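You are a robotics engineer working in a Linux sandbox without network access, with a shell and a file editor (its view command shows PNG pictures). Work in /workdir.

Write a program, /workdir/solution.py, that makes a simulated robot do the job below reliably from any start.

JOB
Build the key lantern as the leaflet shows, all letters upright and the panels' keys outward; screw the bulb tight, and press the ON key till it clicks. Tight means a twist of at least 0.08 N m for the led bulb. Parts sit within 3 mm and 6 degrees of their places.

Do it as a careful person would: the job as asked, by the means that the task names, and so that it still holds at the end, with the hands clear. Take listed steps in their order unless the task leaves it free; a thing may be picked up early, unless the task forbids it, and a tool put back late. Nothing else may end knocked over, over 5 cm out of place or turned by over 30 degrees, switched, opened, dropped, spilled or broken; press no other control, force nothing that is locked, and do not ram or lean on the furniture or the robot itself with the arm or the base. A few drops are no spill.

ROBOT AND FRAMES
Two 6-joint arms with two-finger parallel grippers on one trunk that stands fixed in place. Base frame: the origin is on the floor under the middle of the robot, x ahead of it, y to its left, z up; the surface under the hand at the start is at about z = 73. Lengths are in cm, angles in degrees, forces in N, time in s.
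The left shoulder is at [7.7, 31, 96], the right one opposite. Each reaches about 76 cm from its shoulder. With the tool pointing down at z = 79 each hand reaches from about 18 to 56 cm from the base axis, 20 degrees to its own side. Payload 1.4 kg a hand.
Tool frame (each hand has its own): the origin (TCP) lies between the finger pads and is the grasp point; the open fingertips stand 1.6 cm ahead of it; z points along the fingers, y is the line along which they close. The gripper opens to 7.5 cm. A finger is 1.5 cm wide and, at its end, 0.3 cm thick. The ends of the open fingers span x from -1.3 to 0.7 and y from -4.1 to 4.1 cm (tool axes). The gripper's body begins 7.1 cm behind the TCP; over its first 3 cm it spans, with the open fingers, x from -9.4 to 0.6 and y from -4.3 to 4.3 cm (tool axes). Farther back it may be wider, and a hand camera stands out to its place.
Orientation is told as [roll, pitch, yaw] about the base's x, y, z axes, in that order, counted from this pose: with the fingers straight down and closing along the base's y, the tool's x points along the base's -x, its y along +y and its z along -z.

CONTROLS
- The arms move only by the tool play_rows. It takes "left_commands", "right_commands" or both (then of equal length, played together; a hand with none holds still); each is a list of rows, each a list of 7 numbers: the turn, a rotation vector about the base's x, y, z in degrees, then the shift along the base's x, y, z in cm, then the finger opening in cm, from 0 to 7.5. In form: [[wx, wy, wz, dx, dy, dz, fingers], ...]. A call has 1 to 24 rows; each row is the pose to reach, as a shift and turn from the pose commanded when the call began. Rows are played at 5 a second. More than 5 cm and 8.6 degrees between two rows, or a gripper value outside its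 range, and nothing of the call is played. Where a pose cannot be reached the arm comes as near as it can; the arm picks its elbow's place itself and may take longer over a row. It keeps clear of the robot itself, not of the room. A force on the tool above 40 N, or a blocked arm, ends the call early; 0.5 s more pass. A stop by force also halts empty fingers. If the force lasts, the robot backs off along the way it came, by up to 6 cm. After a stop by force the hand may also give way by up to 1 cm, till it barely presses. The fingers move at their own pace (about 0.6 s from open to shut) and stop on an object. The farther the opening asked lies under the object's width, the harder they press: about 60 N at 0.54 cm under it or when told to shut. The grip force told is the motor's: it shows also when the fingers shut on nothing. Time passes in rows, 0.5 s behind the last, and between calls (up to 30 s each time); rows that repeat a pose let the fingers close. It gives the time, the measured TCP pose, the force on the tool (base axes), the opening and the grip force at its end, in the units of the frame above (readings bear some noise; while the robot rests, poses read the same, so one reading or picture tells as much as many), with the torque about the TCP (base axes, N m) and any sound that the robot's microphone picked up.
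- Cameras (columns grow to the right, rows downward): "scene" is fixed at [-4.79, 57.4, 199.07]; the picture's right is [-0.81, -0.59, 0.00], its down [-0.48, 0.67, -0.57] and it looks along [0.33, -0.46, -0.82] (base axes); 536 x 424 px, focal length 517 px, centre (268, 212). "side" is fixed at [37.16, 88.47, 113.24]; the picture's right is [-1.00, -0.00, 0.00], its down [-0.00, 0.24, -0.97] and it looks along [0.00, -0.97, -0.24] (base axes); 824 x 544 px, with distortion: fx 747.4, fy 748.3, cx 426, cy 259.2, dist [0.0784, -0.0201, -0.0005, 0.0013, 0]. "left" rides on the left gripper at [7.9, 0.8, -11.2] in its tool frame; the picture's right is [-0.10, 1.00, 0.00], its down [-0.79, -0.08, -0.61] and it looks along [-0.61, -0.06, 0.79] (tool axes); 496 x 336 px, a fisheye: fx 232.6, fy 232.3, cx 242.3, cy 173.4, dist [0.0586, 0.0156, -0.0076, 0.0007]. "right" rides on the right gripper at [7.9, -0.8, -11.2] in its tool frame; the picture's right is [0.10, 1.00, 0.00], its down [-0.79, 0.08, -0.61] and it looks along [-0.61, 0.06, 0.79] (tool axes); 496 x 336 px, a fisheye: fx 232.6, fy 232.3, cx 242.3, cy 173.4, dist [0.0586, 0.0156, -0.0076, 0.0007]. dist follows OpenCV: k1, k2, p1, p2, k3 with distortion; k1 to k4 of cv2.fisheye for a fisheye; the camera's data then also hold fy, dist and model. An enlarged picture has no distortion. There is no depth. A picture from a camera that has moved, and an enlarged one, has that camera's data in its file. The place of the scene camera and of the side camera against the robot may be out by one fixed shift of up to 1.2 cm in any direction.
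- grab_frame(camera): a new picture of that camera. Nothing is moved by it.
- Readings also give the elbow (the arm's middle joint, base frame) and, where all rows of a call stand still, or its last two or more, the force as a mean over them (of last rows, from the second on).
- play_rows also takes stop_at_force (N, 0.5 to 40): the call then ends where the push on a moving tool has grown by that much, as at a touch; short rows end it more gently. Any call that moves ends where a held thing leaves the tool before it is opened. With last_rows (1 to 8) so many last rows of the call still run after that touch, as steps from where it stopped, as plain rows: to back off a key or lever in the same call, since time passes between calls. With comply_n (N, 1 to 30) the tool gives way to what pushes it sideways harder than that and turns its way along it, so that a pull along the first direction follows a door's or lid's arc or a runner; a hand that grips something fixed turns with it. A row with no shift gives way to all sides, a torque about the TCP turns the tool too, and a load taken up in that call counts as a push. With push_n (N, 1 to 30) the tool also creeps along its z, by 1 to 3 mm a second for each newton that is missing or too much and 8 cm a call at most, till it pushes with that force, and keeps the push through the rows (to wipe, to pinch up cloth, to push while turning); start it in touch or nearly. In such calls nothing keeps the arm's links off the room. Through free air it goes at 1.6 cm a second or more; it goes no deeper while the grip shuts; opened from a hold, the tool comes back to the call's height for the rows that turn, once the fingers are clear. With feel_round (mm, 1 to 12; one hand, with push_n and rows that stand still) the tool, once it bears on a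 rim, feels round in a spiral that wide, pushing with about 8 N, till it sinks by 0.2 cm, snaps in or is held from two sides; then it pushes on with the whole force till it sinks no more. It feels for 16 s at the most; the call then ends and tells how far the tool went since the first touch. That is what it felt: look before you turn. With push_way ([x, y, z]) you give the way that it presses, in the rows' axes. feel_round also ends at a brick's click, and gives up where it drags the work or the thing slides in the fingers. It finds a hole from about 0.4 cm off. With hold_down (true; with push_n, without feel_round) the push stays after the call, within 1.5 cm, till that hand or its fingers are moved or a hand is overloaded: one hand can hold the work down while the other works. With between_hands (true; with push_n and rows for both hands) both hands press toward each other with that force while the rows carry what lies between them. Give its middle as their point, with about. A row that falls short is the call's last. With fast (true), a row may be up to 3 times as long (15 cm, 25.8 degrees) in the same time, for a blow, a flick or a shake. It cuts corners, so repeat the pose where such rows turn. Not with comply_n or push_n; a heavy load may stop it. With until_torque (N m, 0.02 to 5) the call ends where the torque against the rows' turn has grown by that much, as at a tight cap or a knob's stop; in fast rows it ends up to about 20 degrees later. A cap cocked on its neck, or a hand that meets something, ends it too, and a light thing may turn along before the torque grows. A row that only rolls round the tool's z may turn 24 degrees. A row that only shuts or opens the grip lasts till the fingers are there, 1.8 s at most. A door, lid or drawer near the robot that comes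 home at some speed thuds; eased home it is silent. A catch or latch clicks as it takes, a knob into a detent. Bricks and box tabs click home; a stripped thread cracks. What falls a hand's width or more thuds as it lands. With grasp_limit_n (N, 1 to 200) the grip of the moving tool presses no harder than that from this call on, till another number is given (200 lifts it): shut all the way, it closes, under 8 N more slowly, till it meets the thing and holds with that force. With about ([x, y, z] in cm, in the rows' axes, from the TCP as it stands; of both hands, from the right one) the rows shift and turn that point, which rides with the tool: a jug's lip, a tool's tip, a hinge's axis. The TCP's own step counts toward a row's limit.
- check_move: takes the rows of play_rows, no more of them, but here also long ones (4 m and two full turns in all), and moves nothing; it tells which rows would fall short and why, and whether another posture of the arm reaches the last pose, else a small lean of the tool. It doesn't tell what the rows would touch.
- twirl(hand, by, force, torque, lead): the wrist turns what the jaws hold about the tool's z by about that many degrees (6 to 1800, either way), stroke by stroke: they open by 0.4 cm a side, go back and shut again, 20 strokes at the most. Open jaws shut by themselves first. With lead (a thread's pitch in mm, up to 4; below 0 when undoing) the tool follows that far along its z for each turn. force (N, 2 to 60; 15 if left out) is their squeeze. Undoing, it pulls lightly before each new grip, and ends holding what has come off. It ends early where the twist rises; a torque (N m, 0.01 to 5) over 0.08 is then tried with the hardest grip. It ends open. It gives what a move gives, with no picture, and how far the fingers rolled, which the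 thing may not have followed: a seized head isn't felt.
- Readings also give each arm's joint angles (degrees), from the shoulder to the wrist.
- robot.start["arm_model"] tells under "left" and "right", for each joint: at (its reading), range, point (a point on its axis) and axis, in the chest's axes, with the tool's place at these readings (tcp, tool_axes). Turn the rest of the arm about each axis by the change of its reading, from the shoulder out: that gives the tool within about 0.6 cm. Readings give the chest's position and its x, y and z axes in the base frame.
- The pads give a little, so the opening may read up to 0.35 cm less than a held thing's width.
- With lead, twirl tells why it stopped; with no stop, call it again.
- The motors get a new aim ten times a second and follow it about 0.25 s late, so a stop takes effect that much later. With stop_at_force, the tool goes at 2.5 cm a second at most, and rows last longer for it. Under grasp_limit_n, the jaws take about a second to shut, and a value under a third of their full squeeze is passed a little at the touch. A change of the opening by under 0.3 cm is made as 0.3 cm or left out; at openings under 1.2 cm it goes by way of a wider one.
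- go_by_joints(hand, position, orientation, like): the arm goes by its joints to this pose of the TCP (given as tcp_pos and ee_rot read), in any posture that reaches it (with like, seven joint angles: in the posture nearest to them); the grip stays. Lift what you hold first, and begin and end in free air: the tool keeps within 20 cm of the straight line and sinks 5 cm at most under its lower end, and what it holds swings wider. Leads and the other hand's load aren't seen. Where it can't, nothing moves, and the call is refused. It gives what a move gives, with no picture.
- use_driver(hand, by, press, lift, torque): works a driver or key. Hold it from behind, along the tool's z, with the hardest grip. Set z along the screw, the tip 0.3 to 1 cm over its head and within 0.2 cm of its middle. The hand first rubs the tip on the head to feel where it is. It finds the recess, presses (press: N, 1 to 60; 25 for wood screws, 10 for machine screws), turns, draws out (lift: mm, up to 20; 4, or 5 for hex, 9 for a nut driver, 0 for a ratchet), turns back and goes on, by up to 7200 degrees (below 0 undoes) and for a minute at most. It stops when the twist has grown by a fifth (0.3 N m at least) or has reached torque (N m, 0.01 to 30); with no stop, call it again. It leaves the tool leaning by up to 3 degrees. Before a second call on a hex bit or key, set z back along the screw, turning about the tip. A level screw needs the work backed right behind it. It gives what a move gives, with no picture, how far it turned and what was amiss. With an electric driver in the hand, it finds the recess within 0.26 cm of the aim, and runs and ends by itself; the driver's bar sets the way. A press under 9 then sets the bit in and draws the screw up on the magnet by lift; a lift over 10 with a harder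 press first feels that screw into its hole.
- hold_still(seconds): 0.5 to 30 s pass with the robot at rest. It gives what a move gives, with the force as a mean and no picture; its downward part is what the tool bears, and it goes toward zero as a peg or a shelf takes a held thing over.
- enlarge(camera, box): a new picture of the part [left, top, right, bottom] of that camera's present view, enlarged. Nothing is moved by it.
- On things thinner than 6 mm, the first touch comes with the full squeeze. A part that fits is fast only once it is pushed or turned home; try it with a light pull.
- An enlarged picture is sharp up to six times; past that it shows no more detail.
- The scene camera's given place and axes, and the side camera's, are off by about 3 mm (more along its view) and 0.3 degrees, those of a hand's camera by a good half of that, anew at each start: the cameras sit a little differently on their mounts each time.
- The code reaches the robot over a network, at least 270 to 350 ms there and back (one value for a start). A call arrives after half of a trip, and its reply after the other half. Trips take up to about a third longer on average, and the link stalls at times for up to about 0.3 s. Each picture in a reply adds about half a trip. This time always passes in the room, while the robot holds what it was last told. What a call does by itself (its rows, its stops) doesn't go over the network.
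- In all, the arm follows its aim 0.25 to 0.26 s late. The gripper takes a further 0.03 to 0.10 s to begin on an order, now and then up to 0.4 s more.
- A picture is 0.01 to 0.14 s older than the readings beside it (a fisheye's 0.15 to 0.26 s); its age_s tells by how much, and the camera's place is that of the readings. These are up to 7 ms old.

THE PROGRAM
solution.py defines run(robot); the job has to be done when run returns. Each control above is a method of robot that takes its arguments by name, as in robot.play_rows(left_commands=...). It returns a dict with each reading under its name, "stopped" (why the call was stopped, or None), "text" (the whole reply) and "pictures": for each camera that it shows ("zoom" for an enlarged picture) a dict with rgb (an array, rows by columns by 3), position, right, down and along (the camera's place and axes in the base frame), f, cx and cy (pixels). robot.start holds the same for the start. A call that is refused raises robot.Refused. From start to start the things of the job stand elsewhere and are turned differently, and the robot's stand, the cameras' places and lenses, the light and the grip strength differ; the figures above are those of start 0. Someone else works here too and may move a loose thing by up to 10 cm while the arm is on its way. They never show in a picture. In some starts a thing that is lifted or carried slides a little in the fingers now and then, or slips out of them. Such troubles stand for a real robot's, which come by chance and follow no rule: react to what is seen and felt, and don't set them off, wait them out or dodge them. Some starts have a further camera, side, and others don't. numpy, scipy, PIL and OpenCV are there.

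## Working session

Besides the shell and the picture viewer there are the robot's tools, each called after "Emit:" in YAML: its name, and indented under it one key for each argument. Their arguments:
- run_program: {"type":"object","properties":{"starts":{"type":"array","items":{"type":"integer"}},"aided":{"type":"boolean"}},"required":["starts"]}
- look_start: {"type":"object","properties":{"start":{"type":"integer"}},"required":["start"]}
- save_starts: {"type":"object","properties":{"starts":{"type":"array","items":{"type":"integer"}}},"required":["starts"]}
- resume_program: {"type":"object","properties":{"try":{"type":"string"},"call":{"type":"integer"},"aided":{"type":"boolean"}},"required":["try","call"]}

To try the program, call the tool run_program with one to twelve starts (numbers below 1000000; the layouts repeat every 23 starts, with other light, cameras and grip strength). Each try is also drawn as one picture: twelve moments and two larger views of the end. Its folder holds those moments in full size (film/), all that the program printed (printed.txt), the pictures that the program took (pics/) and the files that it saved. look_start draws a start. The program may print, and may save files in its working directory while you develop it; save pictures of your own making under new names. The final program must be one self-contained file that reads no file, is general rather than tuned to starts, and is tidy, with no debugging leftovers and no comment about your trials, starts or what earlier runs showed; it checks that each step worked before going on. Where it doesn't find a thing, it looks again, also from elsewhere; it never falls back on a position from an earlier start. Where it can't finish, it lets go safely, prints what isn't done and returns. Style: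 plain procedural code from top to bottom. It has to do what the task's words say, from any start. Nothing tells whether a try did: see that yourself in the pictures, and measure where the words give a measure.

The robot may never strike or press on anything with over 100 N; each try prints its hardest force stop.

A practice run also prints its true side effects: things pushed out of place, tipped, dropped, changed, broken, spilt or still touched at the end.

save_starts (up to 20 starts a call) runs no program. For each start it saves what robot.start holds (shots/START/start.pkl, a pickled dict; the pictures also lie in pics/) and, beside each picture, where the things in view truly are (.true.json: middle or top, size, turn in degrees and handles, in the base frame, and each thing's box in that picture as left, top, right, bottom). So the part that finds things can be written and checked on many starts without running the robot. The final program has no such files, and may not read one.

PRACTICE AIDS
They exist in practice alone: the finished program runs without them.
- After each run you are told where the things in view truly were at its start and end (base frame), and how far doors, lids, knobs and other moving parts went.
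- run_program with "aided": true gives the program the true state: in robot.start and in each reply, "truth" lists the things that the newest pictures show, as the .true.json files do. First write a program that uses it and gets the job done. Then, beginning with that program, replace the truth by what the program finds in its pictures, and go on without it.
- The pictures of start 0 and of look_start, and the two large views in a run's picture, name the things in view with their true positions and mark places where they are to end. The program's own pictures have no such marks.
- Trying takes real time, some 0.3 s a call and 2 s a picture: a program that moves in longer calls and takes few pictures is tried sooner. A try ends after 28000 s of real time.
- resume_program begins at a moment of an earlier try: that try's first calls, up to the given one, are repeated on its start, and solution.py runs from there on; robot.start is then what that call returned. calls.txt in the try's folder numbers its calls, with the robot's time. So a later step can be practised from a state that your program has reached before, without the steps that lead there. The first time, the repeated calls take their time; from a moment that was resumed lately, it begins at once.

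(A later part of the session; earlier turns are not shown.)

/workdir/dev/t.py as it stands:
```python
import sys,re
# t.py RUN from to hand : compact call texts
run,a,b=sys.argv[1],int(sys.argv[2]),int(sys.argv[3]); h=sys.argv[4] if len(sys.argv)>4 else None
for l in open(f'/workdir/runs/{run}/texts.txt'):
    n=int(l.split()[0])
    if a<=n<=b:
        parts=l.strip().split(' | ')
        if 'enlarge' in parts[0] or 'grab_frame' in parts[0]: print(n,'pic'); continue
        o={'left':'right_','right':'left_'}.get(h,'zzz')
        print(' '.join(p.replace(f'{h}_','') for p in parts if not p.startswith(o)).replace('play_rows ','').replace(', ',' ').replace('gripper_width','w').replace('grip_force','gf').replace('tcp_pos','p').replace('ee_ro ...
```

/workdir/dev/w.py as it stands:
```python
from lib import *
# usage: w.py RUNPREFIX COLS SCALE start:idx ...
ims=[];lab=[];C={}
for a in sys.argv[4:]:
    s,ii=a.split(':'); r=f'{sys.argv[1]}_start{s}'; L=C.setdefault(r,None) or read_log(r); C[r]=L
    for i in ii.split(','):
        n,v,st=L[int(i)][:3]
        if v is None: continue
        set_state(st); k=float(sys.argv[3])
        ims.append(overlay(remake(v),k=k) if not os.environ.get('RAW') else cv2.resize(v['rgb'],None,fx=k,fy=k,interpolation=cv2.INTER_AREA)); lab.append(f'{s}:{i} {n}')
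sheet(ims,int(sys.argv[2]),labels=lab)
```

Emit:
run_program:
  starts: [174,175,176,180,181,182,183,184,185,186,188,189]
  aided: true

```text
start 174: the program ran to its end; ended at 1019 s after 526 calls; force stops 0; side effects: lantern tube on the floor; picture: runs/037_start174/film.png
truly, at the start (base frame, cm): lantern plinth middle [45.8, -7.0, 75.7], turned -112.0 degrees; frosted tube middle [35.5, 25.9, 77.5], turned -92.0 degrees; corner post middle [56.5, -30.4, 81.1], turned 109.0 degrees; corner post middle [58.3, -35.7, 81.1], turned 19.0 degrees; corner post middle [60.2, -41.0, 81.1], turned 109.0 degrees; corner post middle [62.0, -46.3, 81.1], turned -161.0 degrees; cream key panel middle [41.0, 23.0, 79.4], turned -90.0 degrees; red key panel middle [46.4, 23.0, 79.4], turned -90.0 degrees; cream key panel middle [57.2, 23.0, 79.4], turned -90.0 degrees; red key panel middle [51.8, 23.0, 79.4], turned -90.0 degrees; top frame middle [40.0, -39.2, 74.5], turned 26.0 degrees; lantern roof middle [47.3, -57.6, 75.3], turned 147.0 degrees; led bulb middle [41.5, 31.9, 74.4], turned 37.0 degrees; red keycap middle [56.2, -45.1, 74.6], turned -2.0 degrees; post board middle [51.0, -41.2, 74.5], turned -71.0 degrees
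truly, at the end (base frame, cm): lantern plinth middle [40.4, -5.8, 75.7], turned 84.0 degrees; frosted tube middle [-8.1, 100.5, 2.5], turned 109.0 degrees; corner post middle [56.5, -30.4, 81.1], turned 109.0 degrees; corner post middle [58.3, -35.7, 81.1], turned 19.0 degrees; corner post middle [60.2, -41.0, 81.1], turned 109.0 degrees; corner post middle [62.0, -46.3, 81.1], turned -161.0 degrees; cream key panel middle [41.0, 23.0, 79.4], turned -90.0 degrees; red key panel middle [46.4, 23.0, 79.4], turned -90.0 degrees; cream key panel middle [57.2, 23.0, 79.4], turned -90.0 degrees; red key panel middle [51.8, 23.0, 79.4], turned -90.0 degrees; top frame middle [40.0, -39.2, 74.5], turned 26.0 degrees; lantern roof middle [47.3, -57.6, 75.3], turned 147.0 degrees; led bulb middle [38.8, -5.6, 79.9], turned -147.0 degrees; red keycap middle [47.2, -6.5, 77.4], turned 82.0 degrees; post board middle [51.0, -41.2, 74.5], turned -71.0 degrees
cannot find the tube
cpu 106 placed 2

start 175: the program ran to its end; ended at 1312 s after 698 calls; force stops 0; side effects: none; picture: runs/037_start175/film.png
truly, at the start (base frame, cm): lantern plinth middle [48.7, -2.9, 75.7], turned 13.0 degrees; frosted tube middle [43.3, 17.3, 77.9], turned 105.0 degrees; corner post middle [53.5, -20.6, 81.1], turned 90.0 degrees; corner post middle [53.5, -26.2, 81.1], turned 0.0 degrees; corner post middle [53.5, -31.8, 81.1], turned 90.0 degrees; corner post middle [53.5, -37.4, 81.1], turned 180.0 degrees; cream key panel middle [35.7, 29.1, 79.4], turned -91.0 degrees; red key panel middle [41.1, 29.0, 79.4], turned -91.0 degrees; cream key panel middle [51.9, 28.7, 79.4], turned -91.0 degrees; red key panel middle [46.5, 28.8, 79.4], turned -91.0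 degrees; top frame middle [35.2, -26.5, 74.5], turned 47.0 degrees; lantern roof middle [34.0, -42.8, 75.3], turned 91.0 degrees; led bulb middle [31.6, 18.0, 75.0], turned -161.0 degrees; red keycap middle [59.3, -20.5, 73.9], turned 96.0 degrees; panel board middle [44.4, 23.9, 74.9], turned -91.0 degrees; post board middle [44.8, -29.0, 74.5], turned -90.0 degrees
truly, at the end (base frame, cm): lantern plinth middle [37.4, -2.3, 75.7], turned 1.0 degrees; frosted tube middle [37.3, -0.8, 80.2], turned 46.0 degrees; corner post middle [42.2, 4.4, 81.4], turned -179.0 degrees; corner post middle [32.4, -5.9, 81.3], turned 1.0 degrees; corner post middle [42.5, -5.6, 81.3], turned 91.0 degrees; corner post middle [32.2, 4.2, 81.3], turned -89.0 degrees; cream key panel middle [37.5, -6.2, 81.7], turned 2.0 degrees; red key panel middle [31.8, -0.9, 81.7], turned -89.0 degrees; cream key panel middle [37.2, 4.8, 81.7], turned -178.0 degrees; red key panel middle [42.8, -0.6, 81.7], turned 91.0 degrees; top frame middle [37.3, -0.7, 88.0], turned 91.0 degrees; lantern roof middle [37.4, -0.8, 89.6], turned -178.0 degrees; led bulb middle [37.3, -0.7, 79.9], turned 62.0 degrees; red keycap middle [37.5, -9.2, 77.4], turned 2.0 degrees; post board middle [44.6, -29.1, 74.5], turned -89.0 degrees; panel board middle [44.4, 23.9, 74.9], turned -91.0 degrees
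cpu 121 placed 13

start 176: the program ran to its end; ended at 1261 s after 663 calls; force stops 1, the hardest at 40 N; side effects: none; picture: runs/037_start176/film.png
truly, at the start (base frame, cm): lantern plinth middle [50.0, -10.5, 75.7], turned 100.0 degrees; frosted tube middle [60.8, 4.6, 75.4], turned 88.0 degrees; corner post middle [57.5, -35.3, 81.1], turned 86.0 degrees; corner post middle [57.1, -40.9, 81.1], turned -4.0 degrees; corner post middle [56.7, -46.5, 81.1], turned 86.0 degrees; corner post middle [56.3, -52.1, 81.1], turned 176.0 degrees; cream key panel middle [37.2, 22.6, 79.4], turned -99.0 degrees; red key panel middle [42.6, 21.8, 79.4], turned -99.0 degrees; cream key panel middle [53.2, 20.2, 79.4], turned -99.0 degrees; red key panel middle [47.9, 21.0, 79.4], turned -99.0 degrees; top frame middle [37.7, -32.8, 74.4], turned -14.0 degrees; lantern roof middle [40.0, -55.5, 75.5], turned 118.0 degrees; led bulb middle [34.5, 7.5, 75.3], turned -95.0 degrees; red keycap middle [49.3, -44.6, 74.6], turned 118.0 degrees; panel board middle [45.1, 16.4, 74.9], turned -99.0 degrees; post board middle [48.2, -43.1, 74.5], turned -94.0 degrees
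truly, at the end (base frame, cm): lantern plinth middle [39.3, -5.9, 75.7], turned 83.0 degrees; frosted tube middle [37.7, -5.7, 80.2], turned -113.0 degrees; corner post middle [42.0, -11.3, 81.4], turned 83.0 degrees; corner post middle [32.1, -10.0, 81.4], turned -7.0 degrees; corner post middle [43.3, -1.4, 81.4], turned 172.0 degrees; corner post middle [33.4, -0.1, 81.4], turned -97.0 degrees; cream key panel middle [32.2, -5.0, 81.7], turned -97.0 degrees; red key panel middle [37.0, -11.2, 81.7], turned -7.0 degrees; cream key panel middle [43.1, -6.4, 81.7], turned 82.0 degrees; red key panel middle [38.4, -0.2, 81.7], turned 172.0 degrees; top frame middle [37.7, -5.7, 88.0], turned -7.0 degrees; lantern roof middle [37.7, -5.6, 89.6], turned -97.0 degrees; led bulb middle [37.7, -5.7, 79.9], turned -107.0 degrees; red keycap middle [46.1, -6.8, 77.4], turned 83.0 degrees; post board middle [48.2, -43.1, 74.5], turned -94.0 degrees
cpu 111 placed 13

start 180: the program ran to its end; ended at 326 s after 143 calls; force stops 0; side effects: none; picture: runs/037_start180/film.png
truly, at the start (base frame, cm): lantern plinth middle [50.1, -12.6, 75.7], turned -2.0 degrees; frosted tube middle [55.1, 6.1, 77.9], turned -34.0 degrees; corner post middle [54.1, -34.9, 81.1], turned 96.0 degrees; corner post middle [54.6, -40.5, 81.1], turned 6.0 degrees; corner post middle [55.2, -46.1, 81.1], turned 96.0 degrees; corner post middle [55.7, -51.6, 81.1], turned -174.0 degrees; cream key panel middle [36.0, 18.0, 79.4], turned -90.0 degrees; red key panel middle [41.4, 18.0, 79.4], turned -90.0 degrees; cream key panel middle [52.2, 18.0, 79.4], turned -90.0 degrees; red key panel middle [46.8, 18.0, 79.4], turned -90.0 degrees; top frame middle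 [42.7, -33.5, 74.5], turned -30.0 degrees; lantern roof middle [44.2, -56.1, 75.5], turned -129.0 degrees; led bulb middle [65.4, 19.3, 74.4], turned -140.0 degrees; red keycap middle [57.7, -55.4, 74.6], turned 161.0 degrees; post board middle [46.2, -44.1, 74.5], turned -84.0 degrees; panel board middle [44.8, 13.0, 74.9], turned -90.0 degrees
truly, at the end (base frame, cm): lantern plinth middle [38.4, -8.6, 75.7], turned -1.0 degrees; frosted tube middle [55.1, 6.1, 77.9], turned -34.0 degrees; corner post middle [54.0, -34.8, 81.1], turned 96.0 degrees; corner post middle [54.6, -40.4, 81.1], turned 6.0 degrees; corner post middle [55.1, -46.0, 81.1], turned 96.0 degrees; corner post middle [55.7, -51.5, 81.1], turned -174.0 degrees; cream key panel middle [36.0, 18.0, 79.4], turned -90.0 degrees; red key panel middle [41.4, 18.0, 79.4], turned -90.0 degrees; cream key panel middle [52.2, 18.0, 79.4], turned -90.0 degrees; red key panel middle [46.8, 18.0, 79.4], turned -90.0 degrees; top frame middle [42.6, -33.5, 74.5], turned -29.0 degrees; lantern roof middle [44.2, -56.0, 75.5], turned -128.0 degrees; led bulb middle [65.4, 19.3, 74.4], turned -140.0 degrees; red keycap middle [56.6, -58.5, 73.7], turned 161.0 degrees; post board middle [46.2, -44.1, 74.5], turned -84.0 degrees
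no way to bring the keycap to its place
cpu 60 placed 0

start 181: the program ran to its end; ended at 1156 s after 613 calls; force stops 0; side effects: none; picture: runs/037_start181/film.png
truly, at the start (base frame, cm): lantern plinth middle [50.7, 2.6, 75.7], turned -126.0 degrees; frosted tube middle [55.8, 22.5, 77.9], turned 158.0 degrees; corner post middle [58.2, -19.4, 81.1], turned 94.0 degrees; corner post middle [58.6, -25.0, 81.1], turned 4.0 degrees; corner post middle [59.0, -30.5, 81.1], turned 94.0 degrees; corner post middle [59.5, -36.1, 81.1], turned -176.0 degrees; cream key panel middle [41.3, 36.9, 79.4], turned -90.0 degrees; red key panel middle [46.7, 36.9, 79.4], turned -90.0 degrees; cream key panel middle [57.5, 37.0, 79.4], turned -90.0 degrees; red key panel middle [52.1, 36.9, 79.4], turned -90.0 degrees; top frame middle [45.3, -17.6, 74.5], turned -175.0 degrees; lantern roof middle [42.0, -38.7, 75.5], turned -101.0 degrees; led bulb middle [45.2, 21.7, 75.3], turned 147.0 degrees; red keycap middle [49.9, -31.0, 74.6], turned -178.0 degrees; panel board middle [50.1, 31.9, 74.9], turned -90.0 degrees; post board middle [50.2, -28.4, 74.5], turned -86.0 degrees
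truly, at the end (base frame, cm): lantern plinth middle [40.3, 4.9, 75.7], turned 1.0 degrees; frosted tube middle [40.3, 6.6, 80.2], turned 127.0 degrees; corner post middle [45.3, 11.6, 81.3], turned -179.0 degrees; corner post middle [35.4, 1.5, 81.3], turned 1.0 degrees; corner post middle [45.4, 1.6, 81.3], turned 91.0 degrees; corner post middle [35.3, 11.5, 81.3], turned -89.0 degrees; cream key panel middle [40.2, 12.0, 81.7], turned -179.0 degrees; red key panel middle [45.8, 6.5, 81.7], turned 91.0 degrees; cream key panel middle [40.3, 1.0, 81.7], turned 1.0 degrees; red key panel middle [34.8, 6.4, 81.7], turned -89.0 degrees; top frame middle [40.3, 6.5, 88.0], turned -89.0 degrees; lantern roof middle [40.2, 6.5, 89.5], turned -89.0 degrees; led bulb middle [40.3, 6.5, 79.9], turned 53.0 degrees; red keycap middle [40.4, -2.0, 77.4], turned 2.0 degrees; panel board middle [50.0, 31.9, 74.9], turned -87.0 degrees; post board middle [50.1, -28.4, 74.5], turned -86.0 degrees
cpu 117 placed 13

start 182: the program ran to its end; ended at 1066 s after 557 calls; force stops 0; side effects: none; picture: runs/037_start182/film.png
truly, at the start (base frame, cm): lantern plinth middle [43.9, 4.9, 75.7], turned -87.0 degrees; frosted tube middle [33.9, 22.7, 77.9], turned 34.0 degrees; corner post middle [49.4, -18.6, 81.1], turned 90.0 degrees; corner post middle [49.4, -24.2, 81.1], turned 0.0 degrees; corner post middle [49.4, -29.8, 81.1], turned 90.0 degrees; corner post middle [49.5, -35.4, 81.1], turned -180.0 degrees; cream key panel middle [32.4, 35.7, 79.4], turned -97.0 degrees; red key panel middle [37.7, 35.0, 79.4], turned -97.0 degrees; cream key panel middle [48.5, 33.7, 79.4], turned -97.0 degrees; red key panel middle [43.1, 34.4, 79.4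], turned -97.0 degrees; top frame middle [37.7, -16.1, 74.5], turned -148.0 degrees; lantern roof middle [28.2, -39.7, 75.5], turned 18.0 degrees; led bulb middle [49.8, 23.9, 75.3], turned -141.0 degrees; red keycap middle [47.8, -42.7, 73.7], turned 146.0 degrees; panel board middle [40.5, 29.7, 74.9], turned -97.0 degrees; post board middle [40.7, -27.1, 74.5], turned -90.0 degrees
truly, at the end (base frame, cm): lantern plinth middle [33.1, 5.5, 75.7], turned -177.0 degrees; frosted tube middle [33.1, 3.9, 80.2], turned -63.0 degrees; corner post middle [37.8, 9.2, 81.3], turned -177.0 degrees; corner post middle [28.4, -1.4, 81.3], turned 3.0 degrees; corner post middle [38.4, -0.8, 81.3], turned 93.0 degrees; corner post middle [27.8, 8.6, 81.4], turned -87.0 degrees; cream key panel middle [32.8, 9.4, 81.7], turned -177.0 degrees; red key panel middle [38.6, 4.2, 81.7], turned 93.0 degrees; cream key panel middle [33.5, -1.5, 81.7], turned 3.0 degrees; red key panel middle [27.6, 3.6, 81.7], turned -87.0 degrees; top frame middle [33.1, 3.9, 88.0], turned -87.0 degrees; lantern roof middle [33.1, 3.8, 89.6], turned -176.0 degrees; led bulb middle [33.2, 3.9, 79.9], turned 166.0 degrees; red keycap middle [32.6, 12.4, 77.4], turned -176.0 degrees; panel board middle [40.5, 29.7, 74.9], turned -97.0 degrees; post board middle [40.7, -27.1, 74.5], turned -90.0 degrees
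cpu 83 placed 13

start 183: the program ran to its end; ended at 1165 s after 629 calls; force stops 0; side effects: none; picture: runs/037_start183/film.png
truly, at the start (base frame, cm): lantern plinth middle [50.0, -8.9, 75.7], turned 134.0 degrees; frosted tube middle [59.3, 8.7, 77.9], turned 65.0 degrees; corner post middle [60.8, -30.7, 81.1], turned 87.0 degrees; corner post middle [60.6, -36.3, 81.1], turned -3.0 degrees; corner post middle [60.3, -41.9, 81.1], turned 87.0 degrees; corner post middle [60.0, -47.4, 81.1], turned 177.0 degrees; cream key panel middle [44.2, 28.5, 79.4], turned -100.0 degrees; red key panel middle [49.5, 27.6, 79.4], turned -100.0 degrees; cream key panel middle [60.2, 25.6, 79.4], turned -100.0 degrees; red key panel middle [54.9, 26.6, 79.4], turned -100.0 degrees; top frame middle [49.8, -31.6, 74.5], turned -77.0 degrees; lantern roof middle [39.8, -48.6, 75.5], turned -146.0 degrees; led bulb middle [47.6, 15.8, 75.3], turned -165.0 degrees; red keycap middle [54.4, -43.0, 74.6], turned -106.0 degrees; post board middle [51.7, -38.7, 74.5], turned -93.0 degrees; panel board middle [52.0, 22.0, 74.9], turned -100.0 degrees
truly, at the end (base frame, cm): lantern plinth middle [43.6, -4.6, 75.7], turned 6.0 degrees; frosted tube middle [43.4, -3.0, 80.2], turned 46.0 degrees; corner post middle [48.9, -7.4, 81.3], turned 97.0 degrees; corner post middle [39.0, -8.4, 81.3], turned 6.0 degrees; corner post middle [47.9, 2.5, 81.4], turned -174.0 degrees; corner post middle [37.9, 1.5, 81.3], turned -84.0 degrees; cream key panel middle [44.0, -8.4, 81.7], turned 6.0 degrees; red key panel middle [38.0, -3.5, 81.7], turned -84.0 degrees; cream key panel middle [42.8, 2.5, 81.7], turned -174.0 degrees; red key panel middle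 [48.9, -2.4, 81.7], turned 96.0 degrees; top frame middle [43.4, -3.0, 88.0], turned 6.0 degrees; lantern roof middle [43.4, -3.0, 89.6], turned -84.0 degrees; led bulb middle [43.4, -3.0, 79.9], turned -171.0 degrees; red keycap middle [44.3, -11.4, 77.4], turned 5.0 degrees; post board middle [51.7, -38.7, 74.5], turned -93.0 degrees
cpu 94 placed 13

start 184: the program ran to its end; ended at 1064 s after 578 calls; force stops 0; side effects: none; picture: runs/037_start184/film.png
truly, at the start (base frame, cm): lantern plinth middle [46.4, -10.2, 75.7], turned -80.0 degrees; frosted tube middle [57.2, 3.9, 77.9], turned 136.0 degrees; corner post middle [61.0, -36.8, 81.1], turned 82.0 degrees; corner post middle [60.2, -42.3, 81.1], turned -8.0 degrees; corner post middle [59.4, -47.9, 81.1], turned 82.0 degrees; corner post middle [58.6, -53.4, 81.1], turned 172.0 degrees; cream key panel middle [40.1, 20.3, 79.4], turned -92.0 degrees; red key panel middle [45.5, 20.1, 79.4], turned -92.0 degrees; cream key panel middle [56.3, 19.7, 79.4], turned -92.0 degrees; red key panel middle [50.9, 19.9, 79.4], turned -92.0 degrees; top frame middle [44.1, -36.0, 74.5], turned 111.0 degrees; lantern roof middle [43.6, -55.0, 75.5], turned -84.0 degrees; led bulb middle [40.6, 3.5, 75.2], turned -79.0 degrees; red keycap middle [60.5, -33.1, 74.6], turned 11.0 degrees; panel board middle [48.7, 15.0, 74.9], turned -92.0 degrees; post board middle [51.2, -43.9, 74.5], turned -98.0 degrees
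truly, at the end (base frame, cm): lantern plinth middle [41.2, -7.6, 75.7], turned 82.0 degrees; frosted tube middle [39.7, -7.4, 80.2], turned 117.0 degrees; corner post middle [43.9, -13.1, 81.3], turned 82.0 degrees; corner post middle [34.0, -11.7, 81.3], turned -8.0 degrees; corner post middle [45.3, -3.1, 81.3], turned 172.0 degrees; corner post middle [35.4, -1.8, 81.3], turned -98.0 degrees; cream key panel middle [45.1, -8.2, 81.7], turned 82.0 degrees; red key panel middle [38.9, -12.9, 81.7], turned -8.0 degrees; cream key panel middle [34.2, -6.7, 81.7], turned -98.0 degrees; red key panel middle [40.4, -2.0, 81.7], turned 172.0 degrees; top frame middle [39.6, -7.5, 88.0], turned 172.0 degrees; lantern roof middle [39.7, -7.5, 89.6], turned 172.0 degrees; led bulb middle [39.6, -7.4, 79.9], turned -98.0 degrees; red keycap middle [48.1, -8.6, 77.4], turned 82.0 degrees; post board middle [51.2, -43.9, 74.5], turned -98.0 degrees
cpu 85 placed 13

start 185: the program ran to its end; ended at 1024 s after 559 calls; force stops 0; side effects: none; picture: runs/037_start185/film.png
truly, at the start (base frame, cm): lantern plinth middle [47.7, -7.4, 75.7], turned -85.0 degrees; frosted tube middle [54.3, 3.5, 77.1], turned 62.0 degrees; corner post middle [60.9, -29.1, 81.1], turned 96.0 degrees; corner post middle [61.4, -34.6, 81.1], turned 6.0 degrees; corner post middle [62.0, -40.2, 81.1], turned 96.0 degrees; corner post middle [62.6, -45.8, 81.1], turned -174.0 degrees; cream key panel middle [43.1, 26.1, 79.4], turned -88.0 degrees; red key panel middle [48.5, 26.3, 79.4], turned -88.0 degrees; cream key panel middle [59.2, 26.7, 79.4], turned -88.0 degrees; red key panel middle [53.9, 26.5, 79.4], turned -88.0 degrees; top frame middle [51.3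, -26.9, 74.5], turned 11.0 degrees; lantern roof middle [41.8, -52.5, 75.4], turned 42.0 degrees; led bulb middle [34.4, 35.2, 74.4], turned -140.0 degrees; red keycap middle [36.8, -31.7, 73.7], turned 35.0 degrees; post board middle [53.0, -38.3, 74.5], turned -84.0 degrees
truly, at the end (base frame, cm): lantern plinth middle [41.3, -3.0, 75.7], turned -2.0 degrees; frosted tube middle [41.3, -1.5, 80.2], turned 135.0 degrees; corner post middle [46.2, -6.6, 81.4], turned 88.0 degrees; corner post middle [36.1, -6.2, 81.4], turned -2.0 degrees; corner post middle [46.5, 3.4, 81.4], turned 178.0 degrees; corner post middle [36.5, 3.8, 81.3], turned -92.0 degrees; cream key panel middle [41.5, 4.1, 81.7], turned 178.0 degrees; red key panel middle [35.8, -1.2, 81.7], turned -92.0 degrees; cream key panel middle [41.1, -6.9, 81.7], turned -2.0 degrees; red key panel middle [46.8, -1.6, 81.7], turned 88.0 degrees; top frame middle [41.3, -1.4, 88.0], turned 88.0 degrees; lantern roof middle [41.3, -1.5, 89.6], turned 178.0 degrees; led bulb middle [41.3, -1.4, 79.9], turned 34.0 degrees; red keycap middle [41.0, -9.9, 77.4], turned -2.0 degrees; post board middle [53.0, -38.3, 74.5], turned -84.0 degrees
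cpu 84 placed 13

start 186: the program ran to its end; ended at 1538 s after 783 calls; force stops 1, the hardest at 40 N; side effects: none; picture: runs/037_start186/film.png
truly, at the start (base frame, cm): lantern plinth middle [45.6, -2.5, 75.7], turned -110.0 degrees; frosted tube middle [55.8, 22.0, 77.9], turned -18.0 degrees; corner post middle [53.5, -20.6, 81.1], turned 90.0 degrees; corner post middle [53.5, -26.2, 81.1], turned 0.0 degrees; corner post middle [53.5, -31.8, 81.1], turned 90.0 degrees; corner post middle [53.5, -37.4, 81.1], turned 180.0 degrees; cream key panel middle [36.2, 34.1, 79.4], turned -95.0 degrees; red key panel middle [41.6, 33.6, 79.4], turned -95.0 degrees; cream key panel middle [52.3, 32.6, 79.4], turned -95.0 degrees; red key panel middle [46.9, 33.1, 79.4], turned -95.0 degrees; top frame middle [40.8, -23.8, 74.5], turned -90.0 degrees; lantern roof middle [31.7, -36.9, 75.4], turned -172.0 degrees; led bulb middle [25.4, 28.4, 74.4], turned 40.0 degrees; red keycap middle [58.2, -41.2, 73.9], turned -9.0 degrees; panel board middle [44.5, 28.3, 74.9], turned -95.0 degrees; post board middle [44.8, -29.0, 74.5], turned -90.0 degrees
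truly, at the end (base frame, cm): lantern plinth middle [37.9, -2.6, 75.7], turned 161.0 degrees; frosted tube middle [37.4, -4.0, 80.2], turned -36.0 degrees; corner post middle [43.8, -1.0, 81.3], turned 161.0 degrees; corner post middle [31.0, -7.2, 81.4], turned -19.0 degrees; corner post middle [40.5, -10.5, 81.4], turned 70.0 degrees; corner post middle [34.3, 2.3, 81.3], turned -109.0 degrees; cream key panel middle [39.2, 1.1, 81.7], turned 161.0 degrees; red key panel middle [42.6, -5.9, 81.7], turned 71.0 degrees; cream key panel middle [35.6, -9.3, 81.7], turned -19.0 degrees; red key panel middle [32.2, -2.3, 81.7], turned -109.0 degrees; top frame middle [37.4, -4.1, 88.0], turned -109.0 degrees; lantern roof middle [37.4, -4.2, 89.6], turned -19.0 degrees; led bulb middle [37.4, -4.1, 79.9], turned -99.0 degrees; red keycap middle [40.2, 3.9, 77.4], turned 160.0 degrees; panel board middle [44.4, 28.3, 74.9], turned -95.0 degrees; post board middle [44.8, -29.0, 74.5], turned -90.0 degrees
cpu 147 placed 13

start 188: the program ran to its end; ended at 1083 s after 583 calls; force stops 0; side effects: none; picture: runs/037_start188/film.png
truly, at the start (base frame, cm): lantern plinth middle [49.7, 2.5, 75.7], turned -128.0 degrees; frosted tube middle [55.3, 23.6, 77.9], turned -146.0 degrees; corner post middle [53.5, -20.6, 81.1], turned 90.0 degrees; corner post middle [53.5, -26.2, 81.1], turned 0.0 degrees; corner post middle [53.5, -31.8, 81.1], turned 90.0 degrees; corner post middle [53.5, -37.4, 81.1], turned 180.0 degrees; cream key panel middle [36.0, 33.0, 79.4], turned -90.0 degrees; red key panel middle [41.4, 33.0, 79.4], turned -90.0 degrees; cream key panel middle [52.2, 33.0, 79.4], turned -90.0 degrees; red key panel middle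 [46.8, 33.0, 79.4], turned -90.0 degrees; top frame middle [33.7, -18.7, 74.3], turned -20.0 degrees; lantern roof middle [31.0, -39.4, 75.3], turned 52.0 degrees; led bulb middle [30.7, 42.0, 74.4], turned 127.0 degrees; red keycap middle [57.2, -42.5, 74.0], turned -65.0 degrees; panel board middle [44.8, 28.0, 74.9], turned -90.0 degrees; post board middle [44.8, -29.0, 74.5], turned -90.0 degrees
truly, at the end (base frame, cm): lantern plinth middle [35.4, 2.0, 75.7], turned 97.0 degrees; frosted tube middle [33.8, 1.8, 80.2], turned 10.0 degrees; corner post middle [39.4, -2.5, 81.3], turned 97.0 degrees; corner post middle [29.4, -3.7, 81.3], turned 7.0 degrees; corner post middle [38.2, 7.4, 81.3], turned -173.0 degrees; corner post middle [28.2, 6.2, 81.3], turned -83.0 degrees; cream key panel middle [28.3, 1.2, 81.7], turned -83.0 degrees; red key panel middle [33.1, 7.3, 81.7], turned -173.0 degrees; cream key panel middle [39.3, 2.5, 81.7], turned 97.0 degrees; red key panel middle [34.4, -3.6, 81.7], turned 7.0 degrees; top frame middle [33.8, 1.9, 88.0], turned 97.0 degrees; lantern roof middle [33.7, 1.9, 89.5], turned -173.0 degrees; led bulb middle [33.8, 1.8, 79.9], turned -28.0 degrees; red keycap middle [42.3, 2.8, 77.4], turned 96.0 degrees; panel board middle [44.8, 28.0, 74.9], turned -90.0 degrees; post board middle [44.8, -29.0, 74.5], turned -90.0 degrees
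cpu 90 placed 13

start 189: the program ran to its end; ended at 1111 s after 611 calls; force stops 0; side effects: none; picture: runs/037_start189/film.png
truly, at the start (base frame, cm): lantern plinth middle [52.7, -10.7, 75.7], turned -149.0 degrees; frosted tube middle [64.3, 7.4, 77.2], turned 39.0 degrees; corner post middle [58.1, -34.0, 81.1], turned 86.0 degrees; corner post middle [57.6, -39.6, 81.1], turned -4.0 degrees; corner post middle [57.2, -45.2, 81.1], turned 86.0 degrees; corner post middle [56.8, -50.8, 81.1], turned 176.0 degrees; cream key panel middle [40.3, 24.4, 79.4], turned -96.0 degrees; red key panel middle [45.7, 23.8, 79.4], turned -96.0 degrees; cream key panel middle [56.4, 22.6, 79.4], turned -96.0 degrees; red key panel middle [51.1, 23.2, 79.4], turned -96.0 degrees; top frame middle [48.3, -34.9, 74.5], turned -100.0 degrees; lantern roof middle [38.3, -52.0, 75.5], turned -32.0 degrees; led bulb middle [35.6, 5.2, 74.4], turned -68.0 degrees; red keycap middle [50.1, -52.0, 74.6], turned 7.0 degrees; post board middle [48.7, -41.7, 74.5], turned -94.0 degrees; panel board middle [48.5, 18.4, 74.9], turned -96.0 degrees
truly, at the end (base frame, cm): lantern plinth middle [39.9, -7.6, 75.7], turned 86.0 degrees; frosted tube middle [38.3, -7.5, 80.2], turned -79.0 degrees; corner post middle [43.0, -12.8, 81.3], turned 86.0 degrees; corner post middle [33.0, -12.1, 81.3], turned -4.0 degrees; corner post middle [43.7, -2.9, 81.3], turned 176.0 degrees; corner post middle [33.7, -2.2, 81.3], turned -94.0 degrees; cream key panel middle [43.8, -7.9, 81.7], turned 86.0 degrees; red key panel middle [38.7, -2.0, 81.7], turned 176.0 degrees; cream key panel middle [32.8, -7.1, 81.7], turned -94.0 degrees; red key panel middle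 [37.9, -13.0, 81.7], turned -4.0 degrees; top frame middle [38.3, -7.5, 88.0], turned -4.0 degrees; lantern roof middle [38.4, -7.5, 89.5], turned -4.0 degrees; led bulb middle [38.3, -7.5, 79.9], turned -134.0 degrees; red keycap middle [46.8, -8.1, 77.4], turned 87.0 degrees; post board middle [48.7, -41.7, 74.5], turned -94.0 degrees
cpu 97 placed 13
```

```bash
cd /workdir; for s in 174 175 176 180 181 182 183 184 185 186 188 189; do echo == $s; grep -E "TROUBLE|leans|stopover" runs/037_start$s/log.txt | cut -c1-130 | head -12; grep -h "stopped in" runs/037_start$s/texts.txt | grep -v "torque" | cut -c1-10; done; grep -n "passed its limit" runs/037_start1{76,86}/texts.txt | cut -c1-330
```

```text
== 174
124 c256 t=502 TROUBLE tube the left arm was stopped: stopped in row 5 (left hand): the held thing left the tool; the commanded po
171 c351 t=678 TROUBLE tube cannot find the tube
211 c434 t=840 TROUBLE tube cannot find the tube
258 c525 t=1013 TROUBLE tube cannot find the tube
== 175
 22 c39 t=72 TROUBLE plinth the right camera finds no place to look from
 39 c70 t=138 TROUBLE plinth the plinth is not as it was
 53 c100 t=195 TROUBLE keycap the keycap is not as it was
 59 c108 t=219 TROUBLE keycap the keycap is not as it was
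 61 c111 t=226 TROUBLE keycap the right camera finds no place to look from
 72 c127 t=257 stopover keycap [ 46.78 -39.91  74.74 159.04]
 84 c150 t=296 stopover keycap [ 41.07 -35.88  74.73 108.73]
 96 c171 t=332 stopover keycap [ 43.62 -14.62  73.37  77.37]
== 176
146 c269 t=531 stopover tube [47.62  6.59 76.38 88.84]
183 c339 t=661 TROUBLE post 2 the right arm was stopped: stopped in row 15 (right hand): the force on the tool passed its limit at
== 180
 55 c101 t=192 TROUBLE keycap the fingers missed the keycap
 59 c109 t=209 TROUBLE keycap no way to bring the keycap to its place
 62 c114 t=226 TROUBLE keycap no way to bring the keycap to its place
 65 c119 t=242 TROUBLE keycap no way to bring the keycap to its place
 68 c124 t=258 TROUBLE keycap no way to bring the keycap to its place
 71 c129 t=276 TROUBLE keycap no way to bring the keycap to its place
 74 c134 t=292 TROUBLE keycap no way to bring the keycap to its place
 77 c138 t=307 TROUBLE keycap no way to bring the keycap to its place
 80 c142 t=322 TROUBLE keycap no way to bring the keycap to its place
== 181
 89 c166 t=310 stopover bulb [51.93 13.8  74.75 87.06]
130 c275 t=538 TROUBLE tube the tube is not as it was
138 c289 t=570 TROUBLE tube the tube is not as it was
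144 c298 t=591 TROUBLE tube the tube is not as it was
== 182
 77 c131 t=251 stopover bulb [48.75  5.09 74.75 73.36]
== 183
== 184
== 185
 35 c59 t=112 leans tube plinth
 42 c73 t=143 stopover tube [ 44.94 -39.6   78.42  50.6 ]
== 186
 51 c97 t=191 stopover keycap [ 42.64   9.53  73.9  184.83]
 63 c120 t=239 stopover keycap [ 42.12 -13.25  73.37  76.08]
 75 c146 t=294 stopover keycap [ 45.13  -3.65  73.9  234.51]
 80 c162 t=331 TROUBLE keycap the right arm was stopped: stopped in row 8 (right hand): the force on the tool passed its limit at 
 88 c179 t=374 TROUBLE keycap the keycap is not as it was
 97 c195 t=415 TROUBLE keycap the keycap is not as it was
108 c213 t=455 TROUBLE keycap the left hand finds no place for the keycap
121 c240 t=512 stopover keycap [ 31.39  13.08  73.9  250.62]
133 c262 t=554 stopover keycap [50.05 20.24 74.81 76.58]
146 c286 t=598 stopover keycap [42.89 18.42 74.28 69.96]
185 c348 t=702 stopover bulb [31.31 12.73 74.75 63.12]
== 188
 69 c122 t=232 TROUBLE keycap the right arm cannot reach
 72 c125 t=242 stopover keycap [ 26.69 -11.09  73.    71.45]
== 189
128 c257 t=485 stopover tube [ 49.88  11.98  76.39 304.22]
138 c277 t=519 stopover tube [47.35 11.72 76.38 92.78]
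runs/037_start176/texts.txt:337:337 play_rows {} [15] t: 659.1 | left_tcp_pos: [20.18, 48.5, 100.14] | left_ee_rot: [2.1, -12.2, 52.6] | left_force: [-0.3, 0.8, -0.4] | left_torque: [0.02, 0.0, -0.01] | left_gripper_width: 7.49 | left_grip_force: 0.1 | right_tcp_pos: [57.12, -40.99, 87.6] | right_ee_rot: [3.4, -25.4, -6.1] | rig
runs/037_start186/texts.txt:160:160 play_rows {} [8] t: 328.8 | left_tcp_pos: [19.98, 47.69, 99.82] | left_ee_rot: [-0.4, -12.2, 46.9] | left_force: [0.1, -0.8, -0.5] | left_torque: [0.01, -0.02, 0.0] | left_gripper_width: 2.59 | left_grip_force: 0.1 | right_tcp_pos: [43.9, -3.65, 78.58] | right_ee_rot: [-3.0, -45.1, 51.7] | rig
```

```bash
cd /workdir; sed -n 112,128p runs/037_start174/log.txt | cut -c1-140; python3 dev/t.py 037_start174 243 256 left | cut -c1-170; sed -n 48,58p runs/037_start180/log.txt | cut -c1-140;  python3 dev/t.py 037_start180 90 101 right | cut -c1-170; cd dev; python3 w.py 037 4 0.8 174:116,117,118,120,121,122,123 180:52,53,57,58
```

```text
111 c206 t=394 refit bulb [0.88 1.   6.33 6.33 5.85]
112 c211 t=406 stroke bulb [ -0.36 175.29   0.02   0.  ]
113 c214 t=413 refit bulb [0.87 4.   4.42 5.69 5.37]
114 c221 t=429 stroke bulb [ -0.48 175.36   0.05   0.  ]
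115 c224 t=437 refit bulb [0.91 1.   6.82 6.32 5.75]
116 c228 t=448 stroke bulb [ -0.62 175.33   0.05   0.  ]
117 c231 t=456 refit bulb [0.89 1.   6.49 5.91 5.47]
118 c238 t=469 stroke bulb [-0.76 44.23   inf  0.3 ]
119 c241 t=475 DONE bulb 
120 c241 t=475 plan tube ('left', 17, 12, 32)
121 c246 t=486 refit tube [ 0.95  1.   26.57 25.14 24.15]
122 c250 t=491 refit tube [ 0.96  1.   27.2  25.64 24.64]
123 c253 t=497 closed tube [ 4.9  -0.16  0.06  0.04 -0.28 -0.29 -0.01]
124 c256 t=502 TROUBLE tube the left arm was stopped: stopped in row 5 (left hand): the held thing left the tool; the commanded pose is now 
125 c259 t=505 identify tube [ 0.68 10.33  1.  ]
126 c261 t=510 identify tube [ 0.29 -5.79  1.  ]
127 c263 t=510 identify tube [ 0.15 -6.39  0.  ]
243 {} [4] t: 482.4 p: [20.52 49.19 99.95] r: [-1.5 -13.9 52.7] force: [-0.5 -0.3 -0.1] torque: [0.0 -0.02 0.02] w: 4.55 gf: 0.1 right joints allow a turn about the tool'
244 {} [4] t: 484.2 p: [31.12 40.12 91.46] r: [-0.4 -20.3 43.6] force: [0.0 -0.4 0.9] torque: [0.01 0.04 -0.04] w: 4.55 gf: 0.0 left joints allow a turn about the tool's 
245 {} [6] t: 486.2 p: [34.4 25.87 84.87] r: [-10.7 -30.6 41.5] force: [0.3 -0.5 1.2] torque: [0.02 0.07 -0.05] w: 7.25 gf: 0.0 left joints allow a turn about the tool's 
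246 pic
247 {} [3] t: 488.4 p: [34.58 25.45 83.01] r: [-12.0 -30.1 42.0] force: [-0.8 -0.4 1.5] torque: [0.02 0.06 -0.02] w: 7.25 gf: 0.0 left joints allow a turn about the tool'
248 {} [2] t: 489.7 p: [35.14 25.7 83.76] r: [-13.2 -31.9 43.2] force: [1.5 -0.4 -0.3] torque: [-0.09 0.04 0.02] w: 7.25 gf: 0.0 left joints allow a turn about the tool's
249 {} [2] t: 490.9 p: [34.75 25.43 83.15] r: [-12.7 -30.6 42.4] force: [0.5 0.2 0.8] torque: [0.06 0.03 -0.01] w: 7.25 gf: 0.1 left joints allow a turn about the tool's 
250 pic
251 {} [4] t: 493.4 p: [34.72 25.69 80.21] r: [-11.7 -31.2 42.4] force: [-0.2 0.8 1.3] torque: [0.02 0.05 -0.04] w: 7.25 gf: 0.1 left joints allow a turn about the tool's
252 {'grasp_limit_n': 25} [4] t: 495.0 p: [34.91 25.68 80.32] r: [-12.2 -31.4 42.7] force: [-0.8 1.7 1.0] mean force: [-0.16 0.08 0.18] torque: [-0.01 0.0 0.0] w: 4.97 gf
253 {'grasp_limit_n': 25} [4] t: 496.6 p: [34.93 25.69 80.33] r: [-12.2 -31.4 42.7] force: [-0.5 -0.7 -0.2] mean force: [-0.68 0.36 -0.28] torque: [0.06 0.0 0.01] w: 4.9 
254 {} [7] t: 499.6 p: [35.35 25.62 84.86] r: [-13.3 -32.1 43.3] force: [0.7 -0.6 -0.3] torque: [0.01 0.02 -0.01] w: 1.29 gf: 0.0 left joints allow a turn about the tool'
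255 go_by_joints {'hand': 'left' 'position': [35.357180150376394 25.621692301856626 84.85605418531767] 'orientation': [-13.313028759972795 -32.09600513525639 43.313428321
256 go_by_joints {'hand': 'right' 'position': [21.642600310296025 -48.55685810875015 100.34782647862359] 'orientation': [4.190028827816882 -13.2188995279439 -50.878404973
 47 c88 t=165 identify plinth [ 0.87 79.57  0.  ]
 48 c88 t=165 DONE plinth 
 49 c88 t=165 plan keycap ('right', 99, 89, 29)
 50 c91 t=177 refit keycap [0.81 1.   8.07 7.32 6.95]
 51 c91 t=177 letters keycap [4.24 0.79]
 52 c95 t=182 refit keycap [0.79 1.   9.09 8.15 8.83]
 53 c95 t=182 letters keycap [4.1  1.05]
 54 c99 t=189 closed keycap [  0.    -0.     0.17  -0.19 -20.41   5.03  23.7 ]
 55 c101 t=192 TROUBLE keycap the fingers missed the keycap
 56 c104 t=195 identify keycap [0.7  4.61 1.  ]
 57 c106 t=200 identify keycap [0.91 7.69 1.  ]
90 {} [22] t: 177.4 p: [57.87 -55.62 77.69] r: [6.4 25.6 -136.6] force: [-4.9 3.0 1.0] torque: [-0.01 0.0 0.02] w: 3.19 gf: 0.0 right joints allow a turn about the tool's
91 pic
92 {} [3] t: 179.7 p: [57.96 -55.56 77.09] r: [7.3 25.6 -135.4] force: [0.2 0.8 1.6] torque: [-0.01 0.04 -0.01] w: 3.19 gf: 0.0 right joints allow a turn about the tool's
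93 {} [2] t: 180.9 p: [57.65 -55.07 76.23] r: [6.1 25.5 -136.2] force: [2.8 -2.0 -1.3] torque: [0.0 0.03 0.01] w: 3.19 gf: 0.1 right joints allow a turn about the tool's 
94 {} [2] t: 182.1 p: [57.61 -55.02 76.26] r: [5.8 25.5 -136.4] force: [-1.3 -0.2 -2.0] torque: [0.01 -0.07 0.01] w: 3.19 gf: 0.1 right joints allow a turn about the tool
95 pic
96 {} [3] t: 184.4 p: [58.15 -55.47 75.48] r: [7.5 25.9 -135.3] force: [-2.2 2.2 1.9] torque: [-0.03 0.03 -0.04] w: 3.19 gf: 0.1 right joints allow a turn about the tool'
97 {} [2] t: 185.7 p: [58.16 -55.14 75.31] r: [7.0 26.8 -135.7] force: [1.6 -2.5 0.5] torque: [0.01 0.02 0.04] w: 3.19 gf: 0.0 right joints allow a turn about the tool's 
98 {} [2] t: 186.9 p: [58.16 -55.14 75.29] r: [7.0 26.6 -135.8] force: [1.4 -1.5 1.9] torque: [0.05 0.0 0.0] w: 3.19 gf: 0.0 right joints allow a turn about the tool's z 
99 {'grasp_limit_n': 30} [4] t: 188.6 p: [58.07 -55.12 75.18] r: [6.9 26.8 -135.9] force: [1.3 -1.1 -1.2] mean force: [2.16 -2.48 0.51] torque: [0.02 0.01 0.0] w: 0.0 gf:
100 {'grasp_limit_n': 200} [4] t: 190.2 p: [58.43 -55.44 75.35] r: [8.2 27.0 -135.4] force: [1.1 0.2 -0.3] mean force: [1.37 -1.05 0.24] torque: [0.0 -0.02 0.01] w: 3.1 g
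101 {} [4] t: 191.8 p: [58.25 -55.45 77.84] r: [7.8 27.0 -135.7] force: [3.3 -3.0 -1.4] torque: [-0.02 -0.01 -0.01] w: 3.1 gf: 0.1 right joints allow a turn about the too
```

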